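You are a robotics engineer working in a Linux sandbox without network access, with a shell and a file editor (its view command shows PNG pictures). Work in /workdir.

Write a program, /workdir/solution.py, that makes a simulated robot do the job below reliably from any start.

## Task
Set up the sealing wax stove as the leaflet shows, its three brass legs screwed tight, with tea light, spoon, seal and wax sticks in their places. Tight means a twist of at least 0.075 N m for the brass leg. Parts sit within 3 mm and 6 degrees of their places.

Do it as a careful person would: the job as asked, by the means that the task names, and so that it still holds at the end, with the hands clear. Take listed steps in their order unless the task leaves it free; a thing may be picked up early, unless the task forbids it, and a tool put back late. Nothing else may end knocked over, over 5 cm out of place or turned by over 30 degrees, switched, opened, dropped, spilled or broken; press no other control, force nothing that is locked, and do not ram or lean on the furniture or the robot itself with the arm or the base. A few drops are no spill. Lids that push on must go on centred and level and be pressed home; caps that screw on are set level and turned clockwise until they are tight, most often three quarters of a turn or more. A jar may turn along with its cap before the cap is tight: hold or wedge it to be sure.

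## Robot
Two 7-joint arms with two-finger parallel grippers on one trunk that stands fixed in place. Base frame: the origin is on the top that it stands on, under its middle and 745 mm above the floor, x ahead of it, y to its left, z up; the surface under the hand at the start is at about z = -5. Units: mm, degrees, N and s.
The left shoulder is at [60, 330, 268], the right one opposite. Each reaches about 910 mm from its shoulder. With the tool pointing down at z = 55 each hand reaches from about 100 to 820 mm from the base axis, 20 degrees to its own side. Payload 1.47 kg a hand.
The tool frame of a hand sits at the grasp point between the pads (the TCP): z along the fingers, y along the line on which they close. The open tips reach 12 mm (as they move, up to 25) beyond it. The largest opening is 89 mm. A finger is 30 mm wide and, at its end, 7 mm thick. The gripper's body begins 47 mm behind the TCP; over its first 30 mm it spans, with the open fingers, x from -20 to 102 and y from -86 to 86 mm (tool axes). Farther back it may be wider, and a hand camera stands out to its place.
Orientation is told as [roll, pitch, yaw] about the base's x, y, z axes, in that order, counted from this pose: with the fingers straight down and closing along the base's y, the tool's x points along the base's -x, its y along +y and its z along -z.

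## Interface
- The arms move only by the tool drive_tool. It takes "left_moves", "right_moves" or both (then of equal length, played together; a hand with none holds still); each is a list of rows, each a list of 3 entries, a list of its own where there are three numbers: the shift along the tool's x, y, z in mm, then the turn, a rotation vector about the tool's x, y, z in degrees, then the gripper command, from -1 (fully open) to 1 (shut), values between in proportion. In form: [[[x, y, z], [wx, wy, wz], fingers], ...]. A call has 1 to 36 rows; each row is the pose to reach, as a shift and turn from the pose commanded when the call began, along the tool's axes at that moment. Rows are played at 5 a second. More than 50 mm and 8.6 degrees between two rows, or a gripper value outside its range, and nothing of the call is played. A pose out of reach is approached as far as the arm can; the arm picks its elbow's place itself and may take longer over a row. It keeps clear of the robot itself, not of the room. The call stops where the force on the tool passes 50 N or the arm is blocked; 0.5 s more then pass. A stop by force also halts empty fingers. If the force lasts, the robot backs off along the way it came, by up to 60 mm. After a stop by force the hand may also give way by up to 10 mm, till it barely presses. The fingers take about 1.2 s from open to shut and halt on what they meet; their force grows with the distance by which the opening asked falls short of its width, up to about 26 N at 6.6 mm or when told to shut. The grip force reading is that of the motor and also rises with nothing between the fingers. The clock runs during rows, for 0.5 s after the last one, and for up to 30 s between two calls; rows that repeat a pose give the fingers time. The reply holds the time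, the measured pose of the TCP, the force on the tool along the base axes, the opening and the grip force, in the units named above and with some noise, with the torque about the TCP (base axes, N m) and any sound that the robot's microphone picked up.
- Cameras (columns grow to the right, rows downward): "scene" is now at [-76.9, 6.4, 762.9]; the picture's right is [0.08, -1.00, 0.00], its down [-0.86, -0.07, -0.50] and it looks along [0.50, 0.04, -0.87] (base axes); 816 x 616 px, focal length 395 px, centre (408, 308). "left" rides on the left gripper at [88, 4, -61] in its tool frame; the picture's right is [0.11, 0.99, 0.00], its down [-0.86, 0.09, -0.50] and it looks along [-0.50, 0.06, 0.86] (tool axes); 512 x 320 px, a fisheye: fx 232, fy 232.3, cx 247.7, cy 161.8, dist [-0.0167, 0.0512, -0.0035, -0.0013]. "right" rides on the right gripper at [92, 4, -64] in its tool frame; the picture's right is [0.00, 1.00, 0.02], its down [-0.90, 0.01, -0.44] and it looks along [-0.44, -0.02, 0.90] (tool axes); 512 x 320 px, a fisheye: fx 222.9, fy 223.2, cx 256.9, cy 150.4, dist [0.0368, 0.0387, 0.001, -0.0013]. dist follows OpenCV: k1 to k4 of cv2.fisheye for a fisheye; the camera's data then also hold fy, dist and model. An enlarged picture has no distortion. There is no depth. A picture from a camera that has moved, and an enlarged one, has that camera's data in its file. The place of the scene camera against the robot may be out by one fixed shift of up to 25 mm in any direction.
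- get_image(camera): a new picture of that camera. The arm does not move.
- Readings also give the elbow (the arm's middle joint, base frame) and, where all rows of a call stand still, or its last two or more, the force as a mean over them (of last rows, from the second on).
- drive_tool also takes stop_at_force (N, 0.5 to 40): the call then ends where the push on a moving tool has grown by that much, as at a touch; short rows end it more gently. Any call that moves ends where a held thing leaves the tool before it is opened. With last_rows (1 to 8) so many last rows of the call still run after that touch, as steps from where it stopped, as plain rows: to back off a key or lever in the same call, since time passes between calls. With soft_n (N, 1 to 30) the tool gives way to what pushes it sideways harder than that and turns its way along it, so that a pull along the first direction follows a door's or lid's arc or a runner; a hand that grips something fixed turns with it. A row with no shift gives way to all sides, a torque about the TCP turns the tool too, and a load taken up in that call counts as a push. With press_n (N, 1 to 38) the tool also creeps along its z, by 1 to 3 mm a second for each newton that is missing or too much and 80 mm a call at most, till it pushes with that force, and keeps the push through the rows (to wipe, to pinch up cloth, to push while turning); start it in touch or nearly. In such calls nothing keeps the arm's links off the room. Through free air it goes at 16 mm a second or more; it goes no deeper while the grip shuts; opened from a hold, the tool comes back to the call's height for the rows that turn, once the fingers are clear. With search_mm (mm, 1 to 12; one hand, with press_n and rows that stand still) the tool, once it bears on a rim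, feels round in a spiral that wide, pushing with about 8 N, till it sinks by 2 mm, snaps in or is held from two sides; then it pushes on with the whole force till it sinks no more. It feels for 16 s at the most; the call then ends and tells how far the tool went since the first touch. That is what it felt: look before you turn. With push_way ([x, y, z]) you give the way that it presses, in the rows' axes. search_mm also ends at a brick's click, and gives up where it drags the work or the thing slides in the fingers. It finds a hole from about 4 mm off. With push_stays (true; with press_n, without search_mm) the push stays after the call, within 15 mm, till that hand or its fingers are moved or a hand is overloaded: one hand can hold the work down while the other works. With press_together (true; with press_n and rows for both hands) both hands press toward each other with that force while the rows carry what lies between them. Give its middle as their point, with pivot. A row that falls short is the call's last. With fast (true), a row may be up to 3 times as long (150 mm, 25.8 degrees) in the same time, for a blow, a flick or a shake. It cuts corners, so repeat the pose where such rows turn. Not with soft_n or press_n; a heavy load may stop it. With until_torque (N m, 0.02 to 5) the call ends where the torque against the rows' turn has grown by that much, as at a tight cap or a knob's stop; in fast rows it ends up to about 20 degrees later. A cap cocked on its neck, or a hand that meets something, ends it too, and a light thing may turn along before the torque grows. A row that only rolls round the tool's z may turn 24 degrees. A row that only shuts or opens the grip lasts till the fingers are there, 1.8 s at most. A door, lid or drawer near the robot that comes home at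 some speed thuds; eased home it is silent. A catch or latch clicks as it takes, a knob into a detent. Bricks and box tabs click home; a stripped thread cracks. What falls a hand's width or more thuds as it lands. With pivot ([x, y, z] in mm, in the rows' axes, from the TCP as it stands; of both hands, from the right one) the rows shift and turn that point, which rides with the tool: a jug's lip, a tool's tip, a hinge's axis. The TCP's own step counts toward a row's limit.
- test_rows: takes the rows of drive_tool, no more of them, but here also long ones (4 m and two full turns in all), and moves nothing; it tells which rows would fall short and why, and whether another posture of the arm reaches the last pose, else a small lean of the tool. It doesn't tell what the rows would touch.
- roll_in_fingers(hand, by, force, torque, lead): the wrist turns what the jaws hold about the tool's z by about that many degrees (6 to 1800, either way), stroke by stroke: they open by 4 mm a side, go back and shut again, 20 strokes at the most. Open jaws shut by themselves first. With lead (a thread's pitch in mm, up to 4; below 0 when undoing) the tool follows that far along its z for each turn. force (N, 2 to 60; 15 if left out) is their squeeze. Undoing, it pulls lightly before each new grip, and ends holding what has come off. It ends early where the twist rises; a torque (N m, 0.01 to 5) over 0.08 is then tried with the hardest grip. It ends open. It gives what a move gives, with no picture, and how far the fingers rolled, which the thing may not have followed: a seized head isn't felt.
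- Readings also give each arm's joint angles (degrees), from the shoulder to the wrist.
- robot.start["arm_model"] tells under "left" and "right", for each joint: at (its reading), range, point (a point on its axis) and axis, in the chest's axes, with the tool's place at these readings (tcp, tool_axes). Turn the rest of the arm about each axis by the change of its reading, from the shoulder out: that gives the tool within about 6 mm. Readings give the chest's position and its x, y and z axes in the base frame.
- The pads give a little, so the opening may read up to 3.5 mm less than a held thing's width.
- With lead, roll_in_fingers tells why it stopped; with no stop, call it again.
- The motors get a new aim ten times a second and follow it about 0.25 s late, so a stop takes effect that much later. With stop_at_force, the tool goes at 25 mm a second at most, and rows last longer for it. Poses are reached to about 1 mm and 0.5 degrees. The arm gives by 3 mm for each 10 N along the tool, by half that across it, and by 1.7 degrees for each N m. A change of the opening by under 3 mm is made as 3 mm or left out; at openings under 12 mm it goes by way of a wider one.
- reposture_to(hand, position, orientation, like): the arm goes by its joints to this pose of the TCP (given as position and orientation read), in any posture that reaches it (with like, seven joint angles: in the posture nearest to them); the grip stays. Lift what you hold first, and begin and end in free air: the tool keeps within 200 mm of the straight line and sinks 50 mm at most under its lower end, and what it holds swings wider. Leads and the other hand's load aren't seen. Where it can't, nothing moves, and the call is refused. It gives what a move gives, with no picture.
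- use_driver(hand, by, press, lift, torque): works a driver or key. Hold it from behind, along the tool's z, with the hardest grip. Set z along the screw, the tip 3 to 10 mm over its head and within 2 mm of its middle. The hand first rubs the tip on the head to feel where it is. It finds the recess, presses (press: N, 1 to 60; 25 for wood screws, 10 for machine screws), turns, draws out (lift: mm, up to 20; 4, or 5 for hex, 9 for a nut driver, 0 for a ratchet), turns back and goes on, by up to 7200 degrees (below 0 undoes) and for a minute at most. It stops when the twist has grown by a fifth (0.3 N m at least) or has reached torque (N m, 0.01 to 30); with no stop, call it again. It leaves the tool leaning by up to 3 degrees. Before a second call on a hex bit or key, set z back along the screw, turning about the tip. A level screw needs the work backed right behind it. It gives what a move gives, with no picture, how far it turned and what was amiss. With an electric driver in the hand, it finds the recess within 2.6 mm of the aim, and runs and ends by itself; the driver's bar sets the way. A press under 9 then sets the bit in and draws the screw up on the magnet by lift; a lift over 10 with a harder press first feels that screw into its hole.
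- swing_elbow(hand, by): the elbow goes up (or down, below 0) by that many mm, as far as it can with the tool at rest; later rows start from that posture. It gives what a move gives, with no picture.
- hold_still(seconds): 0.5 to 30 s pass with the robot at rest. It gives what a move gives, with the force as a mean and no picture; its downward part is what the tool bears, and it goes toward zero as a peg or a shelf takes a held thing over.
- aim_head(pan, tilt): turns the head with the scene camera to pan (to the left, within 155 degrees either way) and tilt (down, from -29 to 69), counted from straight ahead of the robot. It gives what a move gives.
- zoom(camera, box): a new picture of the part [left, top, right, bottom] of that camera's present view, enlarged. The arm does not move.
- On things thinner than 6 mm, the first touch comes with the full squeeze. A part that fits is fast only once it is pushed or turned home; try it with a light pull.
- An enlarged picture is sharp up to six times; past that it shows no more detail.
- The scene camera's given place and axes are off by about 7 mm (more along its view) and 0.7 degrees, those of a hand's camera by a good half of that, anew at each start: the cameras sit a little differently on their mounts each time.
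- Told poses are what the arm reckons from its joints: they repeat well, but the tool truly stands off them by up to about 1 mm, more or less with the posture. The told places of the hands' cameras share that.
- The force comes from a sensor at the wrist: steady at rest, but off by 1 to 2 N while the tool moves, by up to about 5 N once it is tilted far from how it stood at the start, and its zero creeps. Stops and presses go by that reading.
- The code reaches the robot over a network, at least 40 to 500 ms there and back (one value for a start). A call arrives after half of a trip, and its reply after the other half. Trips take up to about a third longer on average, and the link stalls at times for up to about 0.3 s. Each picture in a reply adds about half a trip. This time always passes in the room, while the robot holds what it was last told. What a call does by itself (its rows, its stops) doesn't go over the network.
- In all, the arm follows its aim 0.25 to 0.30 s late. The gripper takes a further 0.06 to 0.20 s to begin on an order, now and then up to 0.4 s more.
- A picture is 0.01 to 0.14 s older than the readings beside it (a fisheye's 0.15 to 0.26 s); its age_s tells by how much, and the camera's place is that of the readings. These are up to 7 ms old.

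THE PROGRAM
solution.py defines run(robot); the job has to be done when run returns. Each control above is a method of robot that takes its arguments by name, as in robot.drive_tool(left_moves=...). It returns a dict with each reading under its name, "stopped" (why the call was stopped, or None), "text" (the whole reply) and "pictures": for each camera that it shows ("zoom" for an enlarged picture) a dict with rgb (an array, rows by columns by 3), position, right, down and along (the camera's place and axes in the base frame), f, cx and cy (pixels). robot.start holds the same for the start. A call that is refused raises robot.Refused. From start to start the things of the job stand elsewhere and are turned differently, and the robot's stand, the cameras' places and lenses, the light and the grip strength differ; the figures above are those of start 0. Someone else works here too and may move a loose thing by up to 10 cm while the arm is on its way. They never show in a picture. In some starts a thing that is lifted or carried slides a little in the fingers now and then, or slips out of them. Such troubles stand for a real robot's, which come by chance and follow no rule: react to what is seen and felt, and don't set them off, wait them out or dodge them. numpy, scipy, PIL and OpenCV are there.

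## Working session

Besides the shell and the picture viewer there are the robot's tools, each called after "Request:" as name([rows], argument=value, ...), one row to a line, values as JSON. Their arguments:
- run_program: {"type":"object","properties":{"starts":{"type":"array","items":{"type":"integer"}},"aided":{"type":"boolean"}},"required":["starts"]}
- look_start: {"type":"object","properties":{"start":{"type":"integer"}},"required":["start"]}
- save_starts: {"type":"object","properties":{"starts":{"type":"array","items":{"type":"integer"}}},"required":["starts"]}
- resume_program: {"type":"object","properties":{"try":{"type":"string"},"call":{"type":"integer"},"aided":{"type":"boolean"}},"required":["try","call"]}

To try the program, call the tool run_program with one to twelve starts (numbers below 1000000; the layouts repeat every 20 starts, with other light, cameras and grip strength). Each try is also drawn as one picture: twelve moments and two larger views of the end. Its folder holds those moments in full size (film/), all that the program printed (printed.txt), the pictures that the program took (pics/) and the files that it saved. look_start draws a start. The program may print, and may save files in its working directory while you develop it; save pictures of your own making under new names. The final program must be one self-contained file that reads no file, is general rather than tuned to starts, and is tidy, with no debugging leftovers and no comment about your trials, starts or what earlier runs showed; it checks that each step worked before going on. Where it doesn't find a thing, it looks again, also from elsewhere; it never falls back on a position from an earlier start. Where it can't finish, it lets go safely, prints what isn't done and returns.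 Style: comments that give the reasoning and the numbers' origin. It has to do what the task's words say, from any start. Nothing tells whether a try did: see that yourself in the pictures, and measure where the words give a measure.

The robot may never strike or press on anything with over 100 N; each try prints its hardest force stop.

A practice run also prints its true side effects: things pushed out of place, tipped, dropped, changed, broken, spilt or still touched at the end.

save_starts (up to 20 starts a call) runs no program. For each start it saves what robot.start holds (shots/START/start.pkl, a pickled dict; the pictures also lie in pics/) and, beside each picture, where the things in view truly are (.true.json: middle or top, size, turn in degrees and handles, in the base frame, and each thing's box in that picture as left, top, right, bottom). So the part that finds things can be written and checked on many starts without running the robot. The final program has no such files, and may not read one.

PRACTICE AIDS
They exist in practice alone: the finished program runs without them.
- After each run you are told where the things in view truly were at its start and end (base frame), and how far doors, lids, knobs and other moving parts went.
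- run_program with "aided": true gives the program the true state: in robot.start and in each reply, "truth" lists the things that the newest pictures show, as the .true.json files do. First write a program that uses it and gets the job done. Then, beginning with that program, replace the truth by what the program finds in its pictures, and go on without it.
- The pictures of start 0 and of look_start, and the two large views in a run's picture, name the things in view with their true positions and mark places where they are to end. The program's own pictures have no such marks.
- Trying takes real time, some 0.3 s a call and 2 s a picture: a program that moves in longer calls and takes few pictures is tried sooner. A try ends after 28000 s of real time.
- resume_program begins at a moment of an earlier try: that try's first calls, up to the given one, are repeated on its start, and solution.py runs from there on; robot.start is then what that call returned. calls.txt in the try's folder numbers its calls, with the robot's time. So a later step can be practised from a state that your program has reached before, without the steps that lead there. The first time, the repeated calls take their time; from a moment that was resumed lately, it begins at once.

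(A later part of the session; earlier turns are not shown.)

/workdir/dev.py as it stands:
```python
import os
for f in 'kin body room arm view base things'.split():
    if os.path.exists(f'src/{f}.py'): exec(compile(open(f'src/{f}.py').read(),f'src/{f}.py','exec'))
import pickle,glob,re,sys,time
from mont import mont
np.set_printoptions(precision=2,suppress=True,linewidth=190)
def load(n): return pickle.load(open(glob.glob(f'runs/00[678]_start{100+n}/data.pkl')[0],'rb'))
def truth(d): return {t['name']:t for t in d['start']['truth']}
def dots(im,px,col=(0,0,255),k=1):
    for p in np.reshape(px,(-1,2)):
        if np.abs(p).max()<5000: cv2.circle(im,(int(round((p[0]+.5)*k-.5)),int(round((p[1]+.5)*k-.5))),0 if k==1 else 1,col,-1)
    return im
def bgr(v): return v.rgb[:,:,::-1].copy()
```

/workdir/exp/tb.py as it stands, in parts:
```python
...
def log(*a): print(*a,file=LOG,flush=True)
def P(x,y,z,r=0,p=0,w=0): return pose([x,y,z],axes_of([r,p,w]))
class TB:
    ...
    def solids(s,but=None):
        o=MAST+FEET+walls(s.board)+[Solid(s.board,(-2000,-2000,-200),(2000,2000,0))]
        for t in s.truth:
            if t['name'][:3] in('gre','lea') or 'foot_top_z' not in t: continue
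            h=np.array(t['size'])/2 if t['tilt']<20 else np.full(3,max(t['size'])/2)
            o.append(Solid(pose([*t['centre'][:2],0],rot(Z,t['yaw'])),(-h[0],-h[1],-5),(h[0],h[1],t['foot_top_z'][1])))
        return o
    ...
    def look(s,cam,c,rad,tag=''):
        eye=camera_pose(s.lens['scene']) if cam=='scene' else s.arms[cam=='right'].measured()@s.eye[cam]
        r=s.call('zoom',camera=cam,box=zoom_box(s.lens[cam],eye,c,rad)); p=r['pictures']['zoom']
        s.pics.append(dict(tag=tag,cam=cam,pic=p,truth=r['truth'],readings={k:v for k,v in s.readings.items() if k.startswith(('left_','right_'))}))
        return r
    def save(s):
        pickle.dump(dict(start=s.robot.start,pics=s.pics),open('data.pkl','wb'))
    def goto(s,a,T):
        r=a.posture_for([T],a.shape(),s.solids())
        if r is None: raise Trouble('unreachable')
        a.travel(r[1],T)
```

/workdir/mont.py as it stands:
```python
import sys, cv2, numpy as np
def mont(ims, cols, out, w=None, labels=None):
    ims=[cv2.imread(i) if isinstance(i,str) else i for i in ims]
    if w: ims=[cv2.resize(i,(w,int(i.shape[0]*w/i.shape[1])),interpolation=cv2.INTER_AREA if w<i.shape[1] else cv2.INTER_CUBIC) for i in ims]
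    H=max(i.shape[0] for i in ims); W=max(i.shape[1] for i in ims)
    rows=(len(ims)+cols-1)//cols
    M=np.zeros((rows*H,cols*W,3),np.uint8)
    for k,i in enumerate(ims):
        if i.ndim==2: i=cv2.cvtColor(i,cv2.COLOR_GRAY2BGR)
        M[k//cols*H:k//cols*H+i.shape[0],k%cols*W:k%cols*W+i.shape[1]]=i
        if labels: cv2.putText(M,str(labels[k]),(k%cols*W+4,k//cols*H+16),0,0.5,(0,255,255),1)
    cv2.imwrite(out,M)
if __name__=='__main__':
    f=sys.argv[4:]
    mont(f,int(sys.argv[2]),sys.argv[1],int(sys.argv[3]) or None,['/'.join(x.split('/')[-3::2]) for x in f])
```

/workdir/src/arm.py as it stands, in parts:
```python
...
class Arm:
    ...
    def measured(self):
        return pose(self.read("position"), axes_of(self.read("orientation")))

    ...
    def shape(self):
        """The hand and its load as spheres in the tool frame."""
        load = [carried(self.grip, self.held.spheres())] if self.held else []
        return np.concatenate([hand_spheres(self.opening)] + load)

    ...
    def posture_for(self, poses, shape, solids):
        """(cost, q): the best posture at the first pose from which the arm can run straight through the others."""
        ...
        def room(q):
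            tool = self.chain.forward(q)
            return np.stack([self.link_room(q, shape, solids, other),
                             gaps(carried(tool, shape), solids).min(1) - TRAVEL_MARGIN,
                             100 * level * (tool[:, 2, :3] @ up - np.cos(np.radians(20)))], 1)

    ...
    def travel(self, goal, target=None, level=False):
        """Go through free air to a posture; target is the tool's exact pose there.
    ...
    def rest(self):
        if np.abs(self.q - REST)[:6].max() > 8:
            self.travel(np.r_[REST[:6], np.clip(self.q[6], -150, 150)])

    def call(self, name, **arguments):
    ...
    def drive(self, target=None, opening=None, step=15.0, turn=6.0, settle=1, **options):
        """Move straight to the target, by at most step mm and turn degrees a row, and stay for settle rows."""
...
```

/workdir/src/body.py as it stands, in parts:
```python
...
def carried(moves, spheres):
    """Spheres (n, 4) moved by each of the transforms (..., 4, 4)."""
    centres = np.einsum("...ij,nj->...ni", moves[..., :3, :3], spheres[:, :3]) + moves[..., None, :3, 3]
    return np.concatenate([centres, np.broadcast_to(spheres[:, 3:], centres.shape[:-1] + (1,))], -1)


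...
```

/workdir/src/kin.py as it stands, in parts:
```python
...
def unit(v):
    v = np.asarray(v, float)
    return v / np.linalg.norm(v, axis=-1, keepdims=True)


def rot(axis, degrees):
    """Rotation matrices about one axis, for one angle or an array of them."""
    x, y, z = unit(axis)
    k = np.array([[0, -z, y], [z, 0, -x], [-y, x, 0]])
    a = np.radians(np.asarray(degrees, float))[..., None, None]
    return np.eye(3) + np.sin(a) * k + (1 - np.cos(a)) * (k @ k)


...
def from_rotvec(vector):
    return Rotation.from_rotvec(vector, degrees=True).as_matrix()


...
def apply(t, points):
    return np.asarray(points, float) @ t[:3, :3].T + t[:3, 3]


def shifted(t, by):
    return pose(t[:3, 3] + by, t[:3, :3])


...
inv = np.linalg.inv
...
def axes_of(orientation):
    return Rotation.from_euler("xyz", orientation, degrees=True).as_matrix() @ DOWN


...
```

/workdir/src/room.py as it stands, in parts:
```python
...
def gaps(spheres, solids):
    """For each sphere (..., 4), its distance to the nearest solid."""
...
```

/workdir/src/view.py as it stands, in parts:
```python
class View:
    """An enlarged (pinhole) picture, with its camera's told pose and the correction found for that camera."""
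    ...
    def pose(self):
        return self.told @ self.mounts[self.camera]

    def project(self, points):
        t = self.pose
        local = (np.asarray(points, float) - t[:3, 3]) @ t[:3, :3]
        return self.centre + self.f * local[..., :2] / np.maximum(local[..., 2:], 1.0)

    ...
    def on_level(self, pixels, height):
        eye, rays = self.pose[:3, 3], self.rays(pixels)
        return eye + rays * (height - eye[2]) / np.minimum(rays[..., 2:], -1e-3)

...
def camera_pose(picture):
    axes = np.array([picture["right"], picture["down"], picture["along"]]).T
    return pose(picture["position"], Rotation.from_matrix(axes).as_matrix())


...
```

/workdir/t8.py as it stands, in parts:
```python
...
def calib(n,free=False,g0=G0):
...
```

View /workdir/start0/pics/000_scene.png

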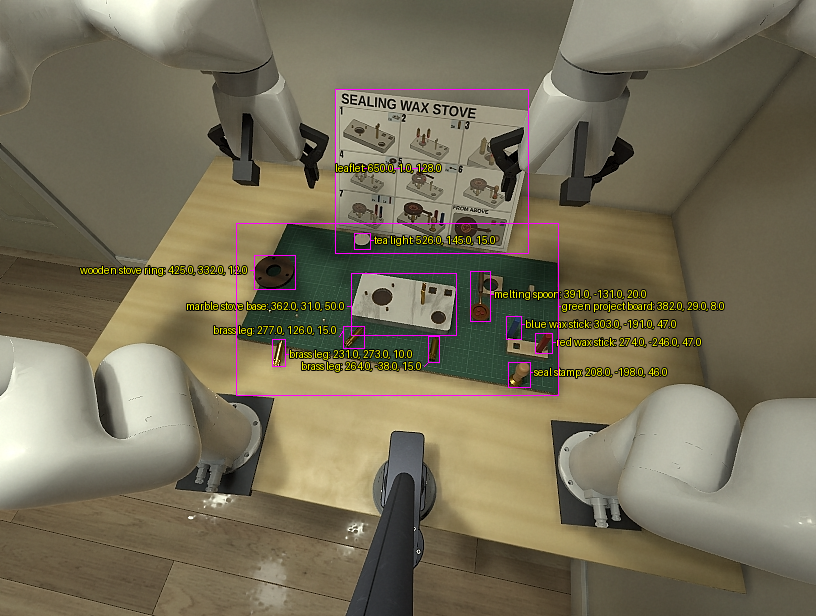

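```bash
cd /workdir && cat > v1.py <<'E'
from dev import *
d=load(2)
print([ (p['tag'],p['cam']) for p in d['pics']])
for t in d['start']['truth']: print(t)
ims=[p['pic']['rgb'][:,:,::-1] for p in d['pics'] if p['cam']!='scene' and p['tag']!='restview']
mont(ims[:20],5,'pics/m.png',320)
E
python v1.py; ls runs; ls pics | head -50
```

```text
[('wide', 'scene'), ('tile', 'scene'), ('tile', 'scene'), ('tile', 'scene'), ('tile', 'scene'), ('tile', 'scene'), ('tile', 'scene'), ('base', 'scene'), ('restview', 'left'), ('restview', 'right'), ('base', 'left'), ('base', 'left'), ('base', 'left'), ('wooden stove ring', 'left'), ('wooden stove ring', 'left'), ('brass leg', 'left'), ('brass leg', 'left'), ('brass leg', 'left'), ('brass leg', 'left'), ('brass leg', 'left'), ('brass leg', 'left'), ('base', 'right'), ('base', 'right'), ('base', 'right'), ('red wax stick', 'right'), ('red wax stick', 'right'), ('blue wax stick', 'right'), ('blue wax stick', 'right'), ('tea light', 'right'), ('tea light', 'right'), ('melting spoon', 'right'), ('melting spoon', 'right'), ('seal stamp', 'right'), ('seal stamp', 'right')]
{'name': 'red wax stick', 'centre': [247.0, -264.0, 48.0], 'size': [10.0, 10.0, 75.0], 'yaw': 82.0, 'tilt': 0, 'foot_top_z': [11.0, 86.0]}
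{'name': 'blue wax stick', 'centre': [269.0, -224.0, 48.0], 'size': [10.0, 10.0, 75.0], 'yaw': 175.0, 'tilt': 0, 'foot_top_z': [11.0, 86.0]}
{'name': 'tea light', 'centre': [471.0, -45.0, 18.0], 'size': [36.0, 36.0, 15.0], 'yaw': -111.0, 'tilt': 0, 'foot_top_z': [11.0, 26.0]}
{'name': 'wooden stove ring', 'centre': [447.0, 300.0, 15.0], 'size': [85.0, 85.0, 9.0], 'yaw': -146.0, 'tilt': 0, 'foot_top_z': [11.0, 20.0]}
{'name': 'melting spoon', 'centre': [417.0, -174.0, 23.0], 'size': [114.0, 40.0, 22.0], 'yaw': 81.0, 'tilt': 2, 'foot_top_z': [10.0, 36.0]}
{'name': 'seal stamp', 'centre': [208.0, -286.0, 47.0], 'size': [24.0, 24.0, 74.0], 'yaw': 57.0, 'tilt': 0, 'foot_top_z': [11.0, 84.0]}
{'name': 'brass leg', 'centre': [273.0, 297.0, 18.0], 'size': [14.0, 14.0, 51.0], 'yaw': -102.0, 'tilt': 90, 'foot_top_z': [11.0, 25.0]}
{'name': 'brass leg', 'centre': [234.0, 110.0, 18.0], 'size': [14.0, 14.0, 51.0], 'yaw': 110.0, 'tilt': 90, 'foot_top_z': [11.0, 25.0]}
{'name': 'brass leg', 'centre': [203.0, 141.0, 18.0], 'size': [14.0, 14.0, 51.0], 'yaw': -166.0, 'tilt': 90, 'foot_top_z': [11.0, 25.0]}
{'name': 'leaflet', 'centre': [610.0, 12.0, 132.0], 'size': [420.0, 193.0, 265.0], 'yaw': -89.0, 'tilt': 0, 'foot_top_z': [-1.0, 265.0]}
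{'name': 'marble stove base', 'centre': [321.0, 6.0, 51.0], 'size': [198.0, 104.0, 80.0], 'yaw': -89.0, 'tilt': 0, 'foot_top_z': [11.0, 91.0]}
{'name': 'green project board', 'centre': [340.0, 7.0, 12.0], 'size': [623.0, 302.0, 25.0], 'yaw': -89.0, 'tilt': 0, 'foot_top_z': [-1.0, 24.0]}
002_start0
003_start2
003_start26
003_start28
003_start4
004_start0
005_start0
006_start108
006_start113
007_start100
007_start101
007_start102
007_start103
007_start104
007_start105
007_start106
007_start107
007_start109
008_start110
008_start111
008_start112
008_start114
008_start115
008_start116
008_start117
008_start118
008_start119
m.png
```

View /workdir/pics/m.png

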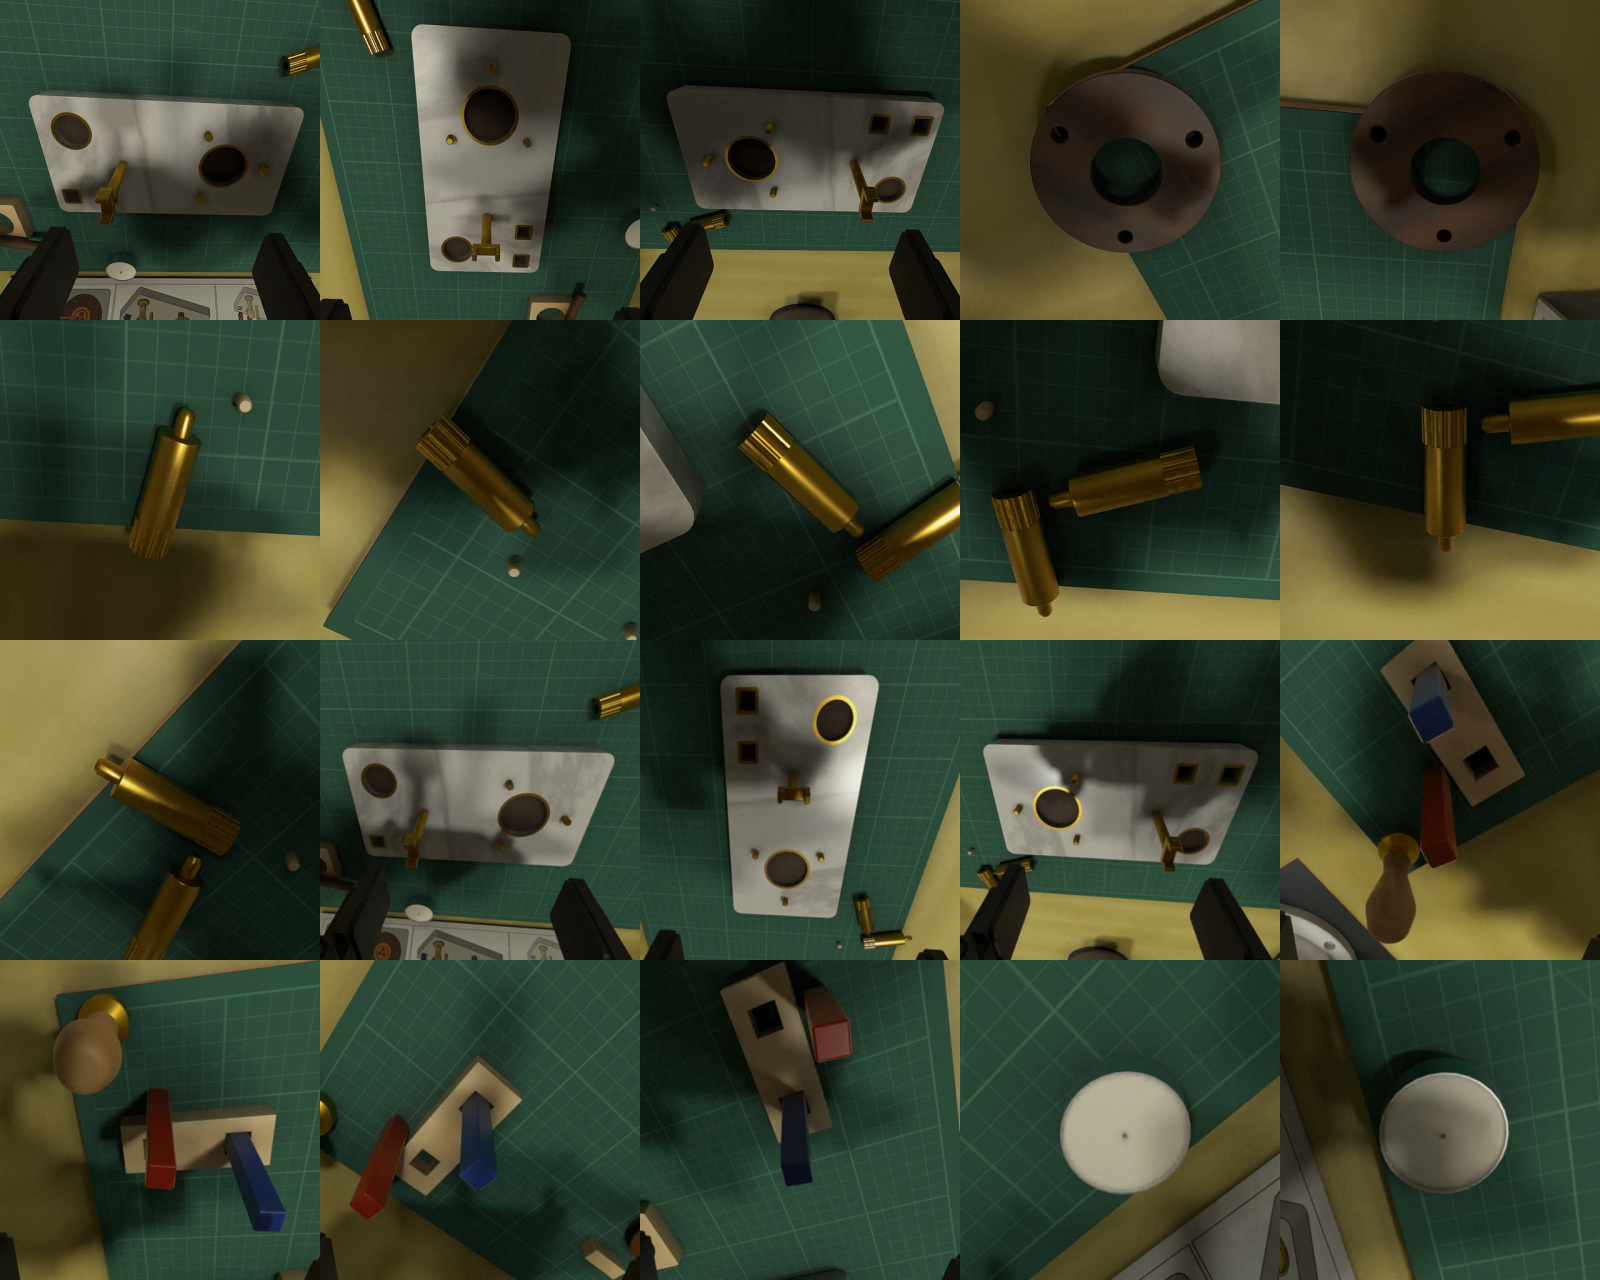

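```bash
cd /workdir && cat > v2.py <<'E'
from t8 import *
import t8
G=np.array([105,55,20,-48,22.2,78,-28,15.5,56,90,36,8.4,.07])
x=calib(2,g0=G)
d=load(2)
M={'left':pose(x[5:8],from_rotvec(x[8:11])),'right':pose(x[11:14],from_rotvec(x[14:17]))}
print(x.round(2).tolist())
V=[View(p['pic'],p['cam'],M) for p in d['pics'] if p['cam']!='scene' and p['tag']!='restview']
print(V[5].on_level(np.array([[299,141],[238,368]]),18))
print(V[8].on_level(np.array([[1050-960,501-320],[1198-960,467-320]])/.625,18))
print(V[8].on_level(np.array([[1047-960,616-320],[1012-960,493-320]])/.625,18))
ims=[]
F=pose(x[:3],rot(Z,x[3]))
for v in V[:3]+V[11:14]:
    for a in (180,60,-60):
        c=apply(F,(np.array([-48,0,0])+rot(Z,a)@[35.5,0,0])*x[4]/100)+(1 if v.camera=='left' else -1)*x[17:20]
        p=v.project(c); k=6
        im=cv2.resize(bgr(v),None,fx=k,fy=k,interpolation=cv2.INTER_CUBIC)
        for z in (0,9): dots(im,v.project(c+rot(Z,np.arange(0,360,30))@[2.9,0,z]),k=k)
        u,w=(p*k).astype(int); ims.append(np.clip(im[w-100:w+100,u-100:u+100]*1.8,0,255).astype('u1'))
mont(ims,6,'pics/m.png')
E
python v2.py
```

```text
2 9 [ 0.36  0.38 -0.58 -0.01] ds 0.06 [-0.4  0.7  2.6 -0.2  0.1  0.2 -3.4  1.6 -0.9  0.   0.3  0.  -0.2  0.1  0.1] 0.16 6
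[321.36, 6.38, 29.3, -89.01, 94.46, -0.42, 0.72, 2.57, -0.21, 0.05, 0.23, -3.43, 1.6, -0.94, 0.03, 0.28, 0.04, -0.2, 0.14, 0.06]
[[267.83 271.2   18.  ]
 [276.73 321.69  18.  ]]
[[226.04 134.07  18.  ]
 [242.94  86.62  18.  ]]
[[178.7  134.13  18.  ]
 [227.63 146.57  18.  ]]
```

View /workdir/pics/m.png

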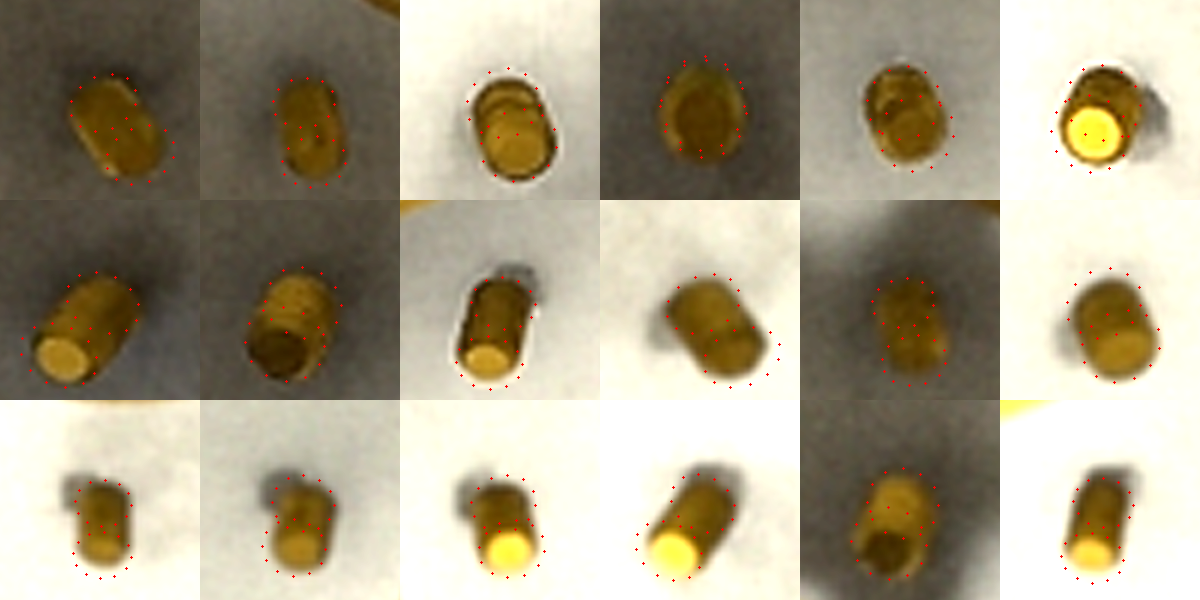

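```bash
cd /workdir && cat > exp/e4.py <<'E'
def frame(p,z,x):
    z=unit(z); x=unit(x-z*(z@x)); return pose(p,np.array([x,np.cross(z,x),z]).T)
def run(robot):
    b=TB(robot); L,R=b.arms; s=b.s
    F=pose([321.16,6.52,29.5],rot(Z,-89.01))
    def tr(r,name='brass leg'): log([(t['centre'],t['yaw'],t['tilt'],t.get('foot_top_z')) for t in r['truth'] if t['name']==name])
    def see(tag,rad=40):
        b.call('hold_still',seconds=.5); c=apply(L.aim,[0,0,25]); tr(b.look('left',c,rad,tag)); b.look('scene',c,60,tag)
    try:
        R.rest(); L.rest()
        bottom=np.array([276.73,321.69,17.7]); ax=unit([-8.9,-50.5,0])
        leg=frame(bottom,ax,Z)
        T=frame(bottom+ax*30,-Z,ax)@pose([0,0,0],rot(Y,-12))@pose([0,0,-23])
        log('z',T[:3,2],ax)
        b.goto(L,shifted(T,[0,0,70])); L.drive(opening=40)
        L.drive(T,step=10,stop_at_force=8); see('open')
        L.drive(opening=0); see('shut')
        G=inv(T)@leg
        L.drive(shifted(T,[0,0,90])); see('lift')
        spot=np.array([330,180,10.7])
        best=[]
        for yaw in range(0,360,20):
            P_=pose(spot,rot(Z,yaw))@inv(G)
            g=gaps(carried(P_,L.shape()),b.solids()).min()
            r=L.posture_for([shifted(P_,[0,0,70]),P_],L.shape(),b.solids())
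            log(yaw,g,r)
            if r and g>3: best.append((r[0],yaw,r[1],P_))
        _,yaw,q,P_=min(best)
        L.travel(q,shifted(P_,[0,0,70])); see('over')
        L.drive(shifted(P_,[0,0,8])); L.drive(shifted(P_,[0,0,-4]),step=1,stop_at_force=3); see('down')
        L.drive(opening=50); see('released')
        L.drive(shifted(L.aim,[0,0,90]))
        T=P(*spot[:2],spot[2]+22+25,0,0,180)
        b.goto(L,shifted(T,[0,0,70])); L.drive(T,opening=40); see('around')
        L.drive(opening=0); L.drive(opening=30); L.drive(T@pose(axes=rot(Z,90)),turn=20); L.drive(opening=0); see('regrip')
        G=inv(L.aim)@pose(spot)
        L.drive(shifted(L.aim,[0,0,50])); see('lift2')
        stud=apply(F,np.array([-48-35.7,0,0])*s)
        T=pose(stud)@inv(G); log('stud tool z',T[2,3])
        L.drive(shifted(T,[0,0,31])); L.drive(shifted(T,[0,0,12])); see('above')
        L.drive(T,step=.5,stop_at_force=3); see('touch')
        r=L.call('roll_in_fingers',hand='left',by=1800,lead=1.0,torque=0.1); L.aim=L.measured(); see('rolled')
        r=L.call('roll_in_fingers',hand='left',by=1800,lead=1.0,torque=0.1); L.aim=L.measured(); see('rolled')
        L.drive(opening=40); L.drive(shifted(L.aim,[0,0,50])); see('end',60)
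    finally: b.save()
E
cat > mk.sh <<'E'
#!/bin/sh
cd /workdir; cat src/kin.py src/body.py src/room.py src/arm.py src/view.py "$@" > solution.py; python -m py_compile solution.py
E
chmod +x mk.sh; ./mk.sh exp/tb.py exp/e4.py
cat > show.py <<'E'
from dev import *
d=pickle.load(open(sys.argv[1]+'/data.pkl','rb'))
ps=[p for p in d['pics'] if len(sys.argv)<4 or re.search(sys.argv[3],p['tag']+' '+p['cam'])]
def sq(i):
    h,w=i.shape[:2]; return i[:,(w-h)//2:(w+h)//2]
c=int(sys.argv[2])
mont([(255*(sq(p['pic']['rgb'][:,:,::-1])/255)**.7).astype('u1') for p in ps],c,'pics/m.png',1500//c,[p['tag'] for p in ps])
E
```

```text
(no output)
```

Request:
run_program(starts=[102], aided=true)

```text
start 102: the program ran to its end; ended at 193 s after 72 calls; force stops 0; side effects: none; picture: runs/009_start102/film.png
truly, at the start (base frame, mm): red wax stick middle [247.0, -264.0, 48.0], turned 82.0 degrees; blue wax stick middle [269.0, -224.0, 48.0], turned 175.0 degrees; tea light middle [471.0, -45.0, 18.0], turned -111.0 degrees; wooden stove ring middle [447.0, 300.0, 15.0], turned -146.0 degrees; melting spoon middle [417.0, -174.0, 23.0], turned 81.0 degrees; seal stamp middle [208.0, -286.0, 47.0], turned 57.0 degrees; brass leg middle [273.0, 297.0, 18.0], turned -102.0 degrees; brass leg middle [234.0, 110.0, 18.0], turned 110.0 degrees; brass leg middle [203.0, 141.0, 18.0], turned -166.0 degrees; leaflet middle [610.0, 12.0, 132.0], turned -89.0 degrees; marble stove base middle [321.0, 6.0, 51.0], turned -89.0 degrees; green project board middle [340.0, 7.0, 12.0], turned -89.0 degrees
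truly, at the end (base frame, mm): red wax stick middle [247.0, -264.0, 48.0], turned 82.0 degrees; blue wax stick middle [269.0, -224.0, 48.0], turned 175.0 degrees; tea light middle [471.0, -45.0, 18.0], turned -111.0 degrees; wooden stove ring middle [447.0, 300.0, 15.0], turned -146.0 degrees; melting spoon middle [417.0, -175.0, 23.0], turned 81.0 degrees; seal stamp middle [208.0, -286.0, 47.0], turned 57.0 degrees; brass leg middle [320.0, 85.0, 57.0], turned -61.0 degrees; brass leg middle [233.0, 110.0, 18.0], turned -160.0 degrees; brass leg middle [203.0, 140.0, 18.0], turned -76.0 degrees; marble stove base middle [321.0, 7.0, 51.0], turned -89.0 degrees; green project board middle [340.0, 6.0, 12.0], turned -89.0 degrees; leaflet middle [610.0, 12.0, 132.0], turned -89.0 degrees
```

```bash
cd /workdir && cat runs/009_start102/log.txt | cut -c1-420; python show.py runs/009_start102 7
```

```text
repos r 1.7 [421.3, -264.6, 320.9] [1.2, -0.4, -17.0] F [0.3, 0.1, -0.1] [-0.01, 0.05, 0.01] w 88.8 0.0 dq 0 
repos r 3.6 [410.6, -330.3, 325.7] [0.1, -0.1, -34.2] F [0.2, 0.1, 0.1] [-0.02, 0.02, 0.0] w 88.8 0.1 dq 2 
repos l 5.7 [410.3, 331.0, 326.0] [0.0, 0.1, 36.2] F [-0.2, -0.1, -0.4] [0.02, -0.02, -0.01] w 88.8 0.0 dq 2 
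z [ 0.   0.2 -1. ] [-0.2 -1.   0. ]
repos l 7.8 [348.9, 314.5, 220.1] [4.3, -6.7, 61.0] F [-0.4, -0.2, 0.0] [0.03, -0.06, -0.01] w 88.8 0.0 dq 0 
repos l 9.8 [270.1, 287.4, 109.5] [0.1, -12.2, 79.9] F [-0.2, -0.2, -0.1] [0.04, -0.01, -0.01] w 88.8 0.1 dq 1 
drive l 12.0 [270.5, 287.5, 109.9] [0.1, -12.1, 79.9] F [-0.1, -0.2, 0.0] [0.03, 0.0, -0.01] w 39.6 0.0  
drive l 16.0 [270.6, 287.6, 40.4] [0.2, -12.1, 80.0] F [-0.1, 0.0, 0.4] [-0.01, 0.0, -0.01] w 39.6 0.1  
[([273.0, 297.0, 18.0], -102.0, 90, [11.0, 25.0]), ([234.0, 110.0, 18.0], 110.0, 90, [11.0, 25.0]), ([203.0, 141.0, 18.0], -166.0, 90, [11.0, 25.0])]
drive l 21.0 [270.6, 287.5, 40.5] [0.1, -12.1, 79.9] F [0.1, -0.1, 0.3] [0.01, 0.0, -0.01] w 14.0 27.5  
[([272.0, 297.0, 18.0], -172.0, 90, [11.0, 25.0]), ([233.0, 110.0, 18.0], -160.0, 90, [10.0, 26.0]), ([203.0, 140.0, 18.0], -76.0, 90, [10.0, 26.0])]
drive l 26.6 [271.0, 287.8, 130.2] [0.1, -12.1, 79.9] F [0.2, 0.0, -0.4] [0.0, 0.04, 0.0] w 14.0 28.2  
[([273.0, 297.0, 107.0], -169.0, 90, [100.0, 114.0]), ([233.0, 110.0, 18.0], -160.0, 90, [10.0, 26.0]), ([203.0, 140.0, 18.0], -76.0, 90, [10.0, 26.0])]
0 -28.001342335689543 None
20 -18.241668074676298 None
40 11.93643149712652 None
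60 11.93643149712652 (np.float64(36.37848820233348), array([ -14.2,   23.8,    2.6,  131.2,   46.6,   94.3, -161. ]))
80 14.271794284060874 (np.float64(48.52858416662784), array([ -20.9,   14.8,    2.2,  146.6,   59. ,   86.8, -163.5]))
100 6.93643149712652 (np.float64(144.2323499188617), array([ -57.9,    5.8,   34. ,  162.4,   72.8,   78.4, -166.5]))
120 6.93643149712652 None
140 6.949083463966161 None
160 12.584666257645054 None
180 6.93643149712652 None
200 -10.036535999855232 (np.float64(212.06496008716778), array([135.2,   6.2, -52.6, 163.9, -73.7,  76.3, 166.5]))
220 -31.100842009023005 None
240 -53.933484925136966 None
260 -59.06356850287348 None
280 -59.06356850287348 None
300 -42.885095845770735 (np.float64(44.44957708521383), array([ 47.8,  44.9,  -4.1,  92.7, -16.1, 118.4, 166. ]))
320 -26.602609534987657 None
340 -16.09710089843756 None
repos l 32.2 [244.1, 266.0, 118.5] [33.1, 21.3, 75.7] F [-0.6, 0.3, -0.9] [-0.03, -0.07, 0.07] w 14.0 27.6 dq 1 
repos l 34.5 [341.3, 199.9, 115.4] [-0.1, 78.0, 60.1] F [0.1, -0.5, -0.9] [-0.01, -0.04, 0.03] w 14.0 28.0 dq 1 
[([330.0, 180.0, 106.0], 60.0, 0, [81.0, 132.0]), ([233.0, 110.0, 18.0], -160.0, 90, [10.0, 26.0]), ([203.0, 140.0, 18.0], -76.0, 90, [10.0, 26.0])]
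drive l 39.5 [340.9, 199.7, 53.2] [-0.1, 77.9, 60.0] F [0.4, -0.7, -0.6] [0.04, -0.06, -0.01] w 14.0 28.2  
drive l 41.0 [341.0, 199.6, 52.9] [-0.1, 77.9, 60.1] F [0.2, -0.6, -1.0] [-0.01, -0.03, 0.02] w 14.0 28.0  ["stopped in row 3 (left hand): the force on the tool changed by as much as was asked; the commanded pose now lies on the row's line, as far along as the tool got"]
[([330.0, 180.0, 44.0], 60.0, 0, [18.0, 69.0]), ([233.0, 110.0, 18.0], -160.0, 90, [10.0, 26.0]), ([203.0, 140.0, 18.0], -76.0, 90, [10.0, 26.0])]
drive l 46.0 [341.0, 199.6, 53.0] [-0.1, 77.9, 60.0] F [0.3, -0.5, -0.3] [0.01, -0.04, 0.02] w 50.0 0.1  
[([331.0, 179.0, 36.0], 52.0, 0, [11.0, 62.0]), ([233.0, 110.0, 18.0], -160.0, 90, [10.0, 26.0]), ([203.0, 140.0, 18.0], -76.0, 90, [10.0, 26.0])]
drive l 51.5 [340.9, 199.0, 142.9] [-0.1, 77.9, 60.1] F [0.1, -0.3, -0.6] [-0.03, -0.03, 0.04] w 50.0 0.1  
drive l 57.0 [302.2, 202.6, 113.9] [49.7, 35.3, 107.4] F [-0.1, -0.4, -0.7] [-0.02, 0.0, 0.03] w 50.0 0.1  
repos l 60.9 [330.3, 179.9, 127.5] [0.0, -0.1, -179.8] F [-0.5, -0.2, -0.2] [0.03, -0.06, 0.0] w 50.0 0.0 dq 1 
drive l 63.2 [329.9, 180.0, 57.7] [0.0, -0.2, -179.9] F [-0.2, -0.3, -0.1] [0.05, -0.02, 0.0] w 40.0 0.0  
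[([331.0, 179.0, 36.0], 52.0, 0, [11.0, 62.0]), ([233.0, 110.0, 18.0], -160.0, 90, [10.0, 26.0]), ([203.0, 140.0, 18.0], -76.0, 90, [10.0, 26.0])]
drive l 68.0 [330.0, 180.0, 57.8] [0.0, -0.1, -179.9] F [-0.1, -0.4, -0.3] [0.06, -0.01, 0.0] w 14.0 27.5  
drive l 69.8 [330.0, 180.0, 57.8] [0.0, -0.1, -179.8] F [-0.2, -0.3, 0.3] [0.04, -0.02, 0.0] w 30.0 0.0  
drive l 72.0 [329.8, 179.8, 57.5] [0.0, -0.1, 90.0] F [-0.5, -0.2, 0.2] [0.03, -0.06, 0.0] w 30.0 0.1  
drive l 74.0 [329.8, 179.8, 57.4] [0.0, -0.2, 90.0] F [-0.3, -0.1, 0.3] [0.03, -0.06, 0.0] w 14.0 27.8  
[([330.0, 180.0, 36.0], 52.0, 1, [11.0, 62.0]), ([233.0, 110.0, 18.0], -160.0, 90, [10.0, 26.0]), ([203.0, 140.0, 18.0], -76.0, 90, [10.0, 26.0])]
drive l 78.9 [330.0, 180.1, 107.5] [0.0, -0.1, 90.0] F [-0.3, -0.1, -0.6] [0.02, -0.05, 0.0] w 14.0 28.1  
[([330.0, 180.0, 86.0], 52.0, 1, [61.0, 112.0]), ([233.0, 110.0, 18.0], -160.0, 90, [10.0, 26.0]), ([203.0, 140.0, 18.0], -76.0, 90, [10.0, 26.0])]
stud tool z 76.5
drive l 84.3 [319.8, 85.3, 107.6] [0.0, 0.2, 89.9] F [-0.3, -0.1, -0.6] [0.01, -0.04, 0.0] w 14.0 28.1  
drive l 86.0 [319.3, 86.1, 88.4] [0.1, 0.2, 90.0] F [0.0, -0.3, -0.6] [0.05, 0.01, 0.01] w 14.0 27.7  
[([320.0, 86.0, 67.0], 52.0, 1, [42.0, 93.0]), ([233.0, 110.0, 18.0], -160.0, 90, [10.0, 26.0]), ([203.0, 140.0, 18.0], -76.0, 90, [10.0, 26.0])]
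drive l 92.8 [319.2, 86.0, 81.4] [0.1, 0.1, 90.0] F [-1.8, 0.7, -0.7] [0.06, -0.01, 0.01] w 14.0 27.9  ["stopped in row 14 (left hand): the force on the tool changed by as much as was asked; the commanded pose now lies on the row's line, as far along as the tool got"]
[([319.0, 85.0, 60.0], 51.0, 0, [35.0, 86.0]), ([233.0, 110.0, 18.0], -160.0, 90, [10.0, 26.0]), ([203.0, 140.0, 18.0], -76.0, 90, [10.0, 26.0])]
roll_ l 156.4 [318.7, 85.5, 79.0] [0.4, -0.2, -20.3] F [-0.1, -0.2, -0.1] [0.03, -0.01, 0.01] w 22.0 0.2  ['fingers rolled: 1010.0', 'strokes: 7']
[([320.0, 85.0, 57.0], 121.0, 0, [32.0, 83.0]), ([233.0, 110.0, 18.0], -160.0, 90, [10.0, 26.0]), ([203.0, 140.0, 18.0], -76.0, 90, [10.0, 26.0])]
roll_ l 183.5 [318.5, 84.9, 79.1] [-0.2, -0.8, 38.5] F [0.0, -0.2, -0.1] [0.04, 0.0, 0.0] w 22.0 0.1  ['fingers rolled: 133.0', 'strokes: 3', 'stopped: the twist at the wrist rose to the torque asked for']
[([320.0, 85.0, 57.0], -61.0, 0, [32.0, 82.0]), ([233.0, 110.0, 18.0], -160.0, 90, [10.0, 26.0]), ([203.0, 140.0, 18.0], -76.0, 90, [10.0, 26.0])]
drive l 188.2 [318.5, 84.9, 79.1] [-0.2, -0.8, 38.5] F [0.1, -0.3, 0.1] [0.05, 0.02, 0.0] w 40.0 0.1  
drive l 190.2 [318.9, 85.1, 129.5] [-0.2, -0.8, 38.5] F [-0.4, -0.2, 0.1] [0.03, -0.06, 0.0] w 40.0 0.1  
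[([320.0, 85.0, 57.0], -61.0, 0, [32.0, 82.0]), ([233.0, 110.0, 18.0], -160.0, 90, [10.0, 26.0]), ([203.0, 140.0, 18.0], -76.0, 90, [10.0, 26.0])]
```

View /workdir/pics/m.png

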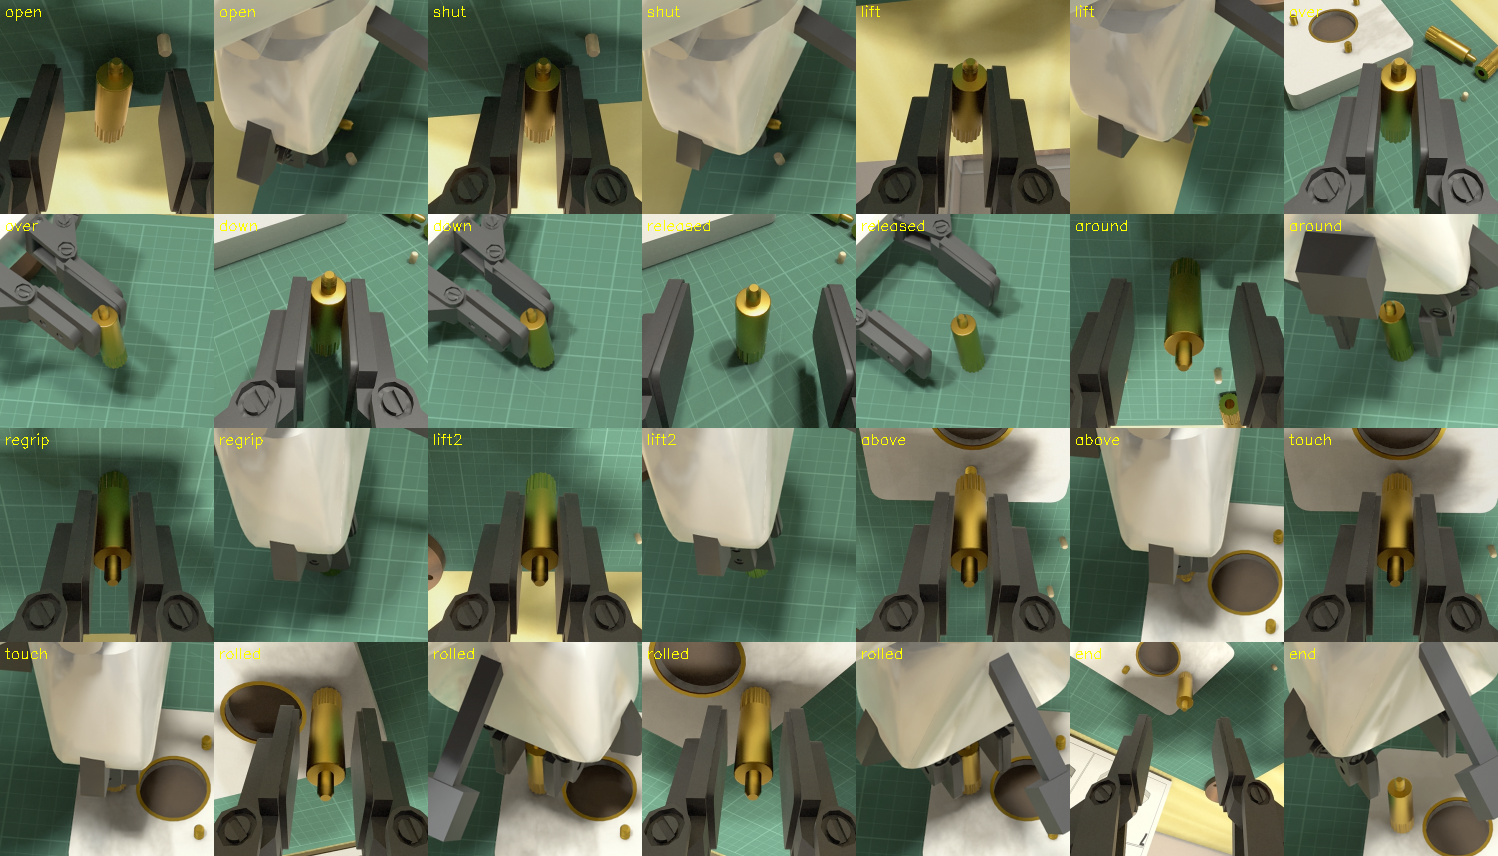

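```bash
cd /workdir && tail -8 runs/009_start102/calls.txt | cut -c1-200; cat > exp/e5.py <<'E'
def frame(p,z,x):
    z=unit(z); x=unit(x-z*(z@x)); return pose(p,np.array([x,np.cross(z,x),z]).T)
def run(robot):
    robot.start.update({k:v for k,v in pickle.loads(START).items() if k not in robot.start or k in('pictures','truth')})
    b=TB(robot); L,R=b.arms; s=b.s
    b.eye={h:inv(pose(S[h+'_position'],axes_of(S[h+'_orientation'])))@camera_pose(S['pictures'][h]) for h in('left','right') for S in [pickle.loads(START)]}
    F=pose([321.16,6.52,29.5],rot(Z,-89.01))
    def tr(r,name='brass leg'): log([(t['centre'],t['yaw'],t['tilt'],t.get('foot_top_z')) for t in r['truth'] if t['name']==name][:1])
    def see(tag,rad=40):
        b.call('hold_still',seconds=.5); c=apply(L.aim,[0,0,25]); tr(b.look('left',c,rad,tag))
    def still():
        r=b.call('hold_still',seconds=1); log('   still',r['left_position'],r['left_orientation'],r['left_force'],r['left_torque'])
    try:
        L.command=0.1
        stud=apply(F,np.array([-48-35.7,0,0])*s)
        L.drive(P(*stud[:2],140,0,0,90),opening=14)
        for p in ([-10,-35,0],[-48,0,-5],[-130,20,-19]):
            if p[0]==-48: continue
            c=apply(F,p)
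            L.drive(P(*c[:2],140,0,0,-90),turn=20); L.drive(P(*c[:2],c[2]+32,0,0,-90)); still()
            L.drive(P(*c[:2],c[2]+20,0,0,-90),step=1,stop_at_force=6); still()
            L.drive(shifted(L.aim,[0,0,-1])); still();L.drive(shifted(L.aim,[0,0,-1])); still();L.drive(shifted(L.aim,[0,0,-1])); still()
            L.drive(P(*c[:2],140,0,0,-90))
        L.drive(P(319,85.3,140,0,0,-90)); L.drive(P(319,85.3,79,0,0,-90),opening=30); still(); L.drive(opening=0); still()
        for k in range(8):
            L.drive(L.aim@pose(axes=rot(Z,5)),turn=2,until_torque=.15); still(); see('t')
        L.drive(opening=30); L.drive(shifted(L.aim,[0,0,70]))
        T=P(330,190,100,0,70,70); b.goto(L,T); L.drive(opening=88); b.call('hold_still',seconds=.5); b.look('left',stud+[0,0,20],35,'side')
        T=T@pose(axes=rot(Z,80)); b.goto(L,T); b.call('hold_still',seconds=.5); b.look('left',stud+[0,0,20],35,'side');b.look('left',stud+[0,-80,20],70,'side')
    finally: b.save()
E
python - <<'E'
import pickle
d=pickle.load(open('/workdir/runs/009_start102/data.pkl','rb'))['start']
d=dict(d); d['pictures']={k:{a:(b if a!='rgb' else __import__('numpy').zeros(b.shape[:2]+(0,),'u1')) for a,b in v.items()} for k,v in d['pictures'].items()}
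open('/workdir/exp/start.py','w').write('START=%r\n'%pickle.dumps(d))
E
./mk.sh exp/tb.py exp/start.py exp/e5.py
```

```text
65 185.0 s hold_still
66 185.5 s zoom
67 186.2 s zoom
68 188.2 s drive_tool
69 190.2 s drive_tool
70 191.7 s hold_still
71 192.1 s zoom
72 192.8 s zoom
```

Request:
resume_program(try="009_start102", call=72, aided=true)

```text
start 102: the program crashed; ended at 197 s after 2 calls; force stops 0; side effects: none; picture: runs/010_start102/film.png
truly, at the start (base frame, mm): red wax stick middle [247.0, -264.0, 48.0], turned 82.0 degrees; blue wax stick middle [269.0, -224.0, 48.0], turned 175.0 degrees; tea light middle [471.0, -45.0, 18.0], turned -111.0 degrees; wooden stove ring middle [447.0, 300.0, 15.0], turned -146.0 degrees; melting spoon middle [417.0, -174.0, 23.0], turned 81.0 degrees; seal stamp middle [208.0, -286.0, 47.0], turned 57.0 degrees; brass leg middle [273.0, 297.0, 18.0], turned -102.0 degrees; brass leg middle [234.0, 110.0, 18.0], turned 110.0 degrees; brass leg middle [203.0, 141.0, 18.0], turned -166.0 degrees; leaflet middle [610.0, 12.0, 132.0], turned -89.0 degrees; marble stove base middle [321.0, 6.0, 51.0], turned -89.0 degrees; green project board middle [340.0, 7.0, 12.0], turned -89.0 degrees
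truly, at the end (base frame, mm): red wax stick middle [247.0, -264.0, 48.0], turned 82.0 degrees; blue wax stick middle [269.0, -224.0, 48.0], turned 175.0 degrees; tea light middle [471.0, -45.0, 18.0], turned -111.0 degrees; wooden stove ring middle [447.0, 300.0, 15.0], turned -146.0 degrees; melting spoon middle [417.0, -175.0, 23.0], turned 81.0 degrees; seal stamp middle [208.0, -286.0, 47.0], turned 57.0 degrees; brass leg middle [320.0, 85.0, 57.0], turned -61.0 degrees; brass leg middle [233.0, 110.0, 18.0], turned -160.0 degrees; brass leg middle [203.0, 140.0, 18.0], turned -76.0 degrees; marble stove base middle [321.0, 7.0, 51.0], turned -89.0 degrees; green project board middle [340.0, 6.0, 12.0], turned -89.0 degrees; leaflet middle [610.0, 12.0, 132.0], turned -89.0 degrees
Traceback (most recent call last):
  File "solution.py", line 594, in call
    try: r=getattr(s.robot,name)(**kw)
           ~~~~~~~~~~~~~~~~~~~~~^^^^^^
Refused: row 1 steps farther than a row can; nothing moved

During handling of the above exception, another exception occurred:

Traceback (most recent call last):
  File "solution.py", line 634, in run
    L.drive(P(*c[:2],140,0,0,-90),turn=20); L.drive(P(*c[:2],c[2]+32,0,0,-90)); still()
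    ~~~~~~~^^^^^^^^^^^^^^^^^^^^^^^^^^^^^^^
  File "solution.py", line 451, in drive
    return self.play([self.aim @ pose(shift * k, from_rotvec(spin * k)) for k in parts], **options)
           ~~~~~~~~~^^^^^^^^^^^^^^^^^^^^^^^^^^^^^^^^^^^^^^^^^^^^^^^^^^^^^^^^^^^^^^^^^^^^^^^^^^^^^^^
  File "solution.py", line 458, in play
    reply = self.call("drive_tool", **{f"{self.hand}_moves": rows}, **options)
  File "solution.py", line 434, in call
    reply = self.bench.call(name, **arguments)
  File "solution.py", line 596, in call
    log('REFUSED',name,kw,e); raise Trouble(str(e))
                              ^^^^^^^^^^^^^^^^^^^^^
<run_path>.Trouble: row 1 steps farther than a row can; nothing moved
```

```bash
cd /workdir && sed -i 's/,0,0,-90),turn=20)/,0,0,-90))/; s/,0,0,-90)/,0,0,90)/g' exp/e5.py && ./mk.sh exp/tb.py exp/start.py exp/e5.py
```

```text
(no output)
```

Request:
resume_program(try="009_start102", call=72, aided=true)

```text
start 102: the program ran to its end; ended at 350 s after 77 calls; force stops 0; side effects: none; picture: runs/011_start102/film.png
truly, at the start (base frame, mm): red wax stick middle [247.0, -264.0, 48.0], turned 82.0 degrees; blue wax stick middle [269.0, -224.0, 48.0], turned 175.0 degrees; tea light middle [471.0, -45.0, 18.0], turned -111.0 degrees; wooden stove ring middle [447.0, 300.0, 15.0], turned -146.0 degrees; melting spoon middle [417.0, -174.0, 23.0], turned 81.0 degrees; seal stamp middle [208.0, -286.0, 47.0], turned 57.0 degrees; brass leg middle [273.0, 297.0, 18.0], turned -102.0 degrees; brass leg middle [234.0, 110.0, 18.0], turned 110.0 degrees; brass leg middle [203.0, 141.0, 18.0], turned -166.0 degrees; leaflet middle [610.0, 12.0, 132.0], turned -89.0 degrees; marble stove base middle [321.0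, 6.0, 51.0], turned -89.0 degrees; green project board middle [340.0, 7.0, 12.0], turned -89.0 degrees
truly, at the end (base frame, mm): red wax stick middle [247.0, -264.0, 48.0], turned 82.0 degrees; blue wax stick middle [269.0, -224.0, 48.0], turned 175.0 degrees; tea light middle [471.0, -45.0, 18.0], turned -111.0 degrees; wooden stove ring middle [447.0, 300.0, 15.0], turned -146.0 degrees; melting spoon middle [417.0, -175.0, 23.0], turned 81.0 degrees; seal stamp middle [208.0, -287.0, 47.0], turned 57.0 degrees; brass leg middle [319.0, 85.0, 57.0], turned -68.0 degrees; brass leg middle [233.0, 110.0, 18.0], turned -160.0 degrees; brass leg middle [203.0, 140.0, 18.0], turned -76.0 degrees; marble stove base middle [321.0, 7.0, 51.0], turned -89.0 degrees; green project board middle [340.0, 6.0, 12.0], turned -89.0 degrees; leaflet middle [610.0, 12.0, 132.0], turned -89.0 degrees
```

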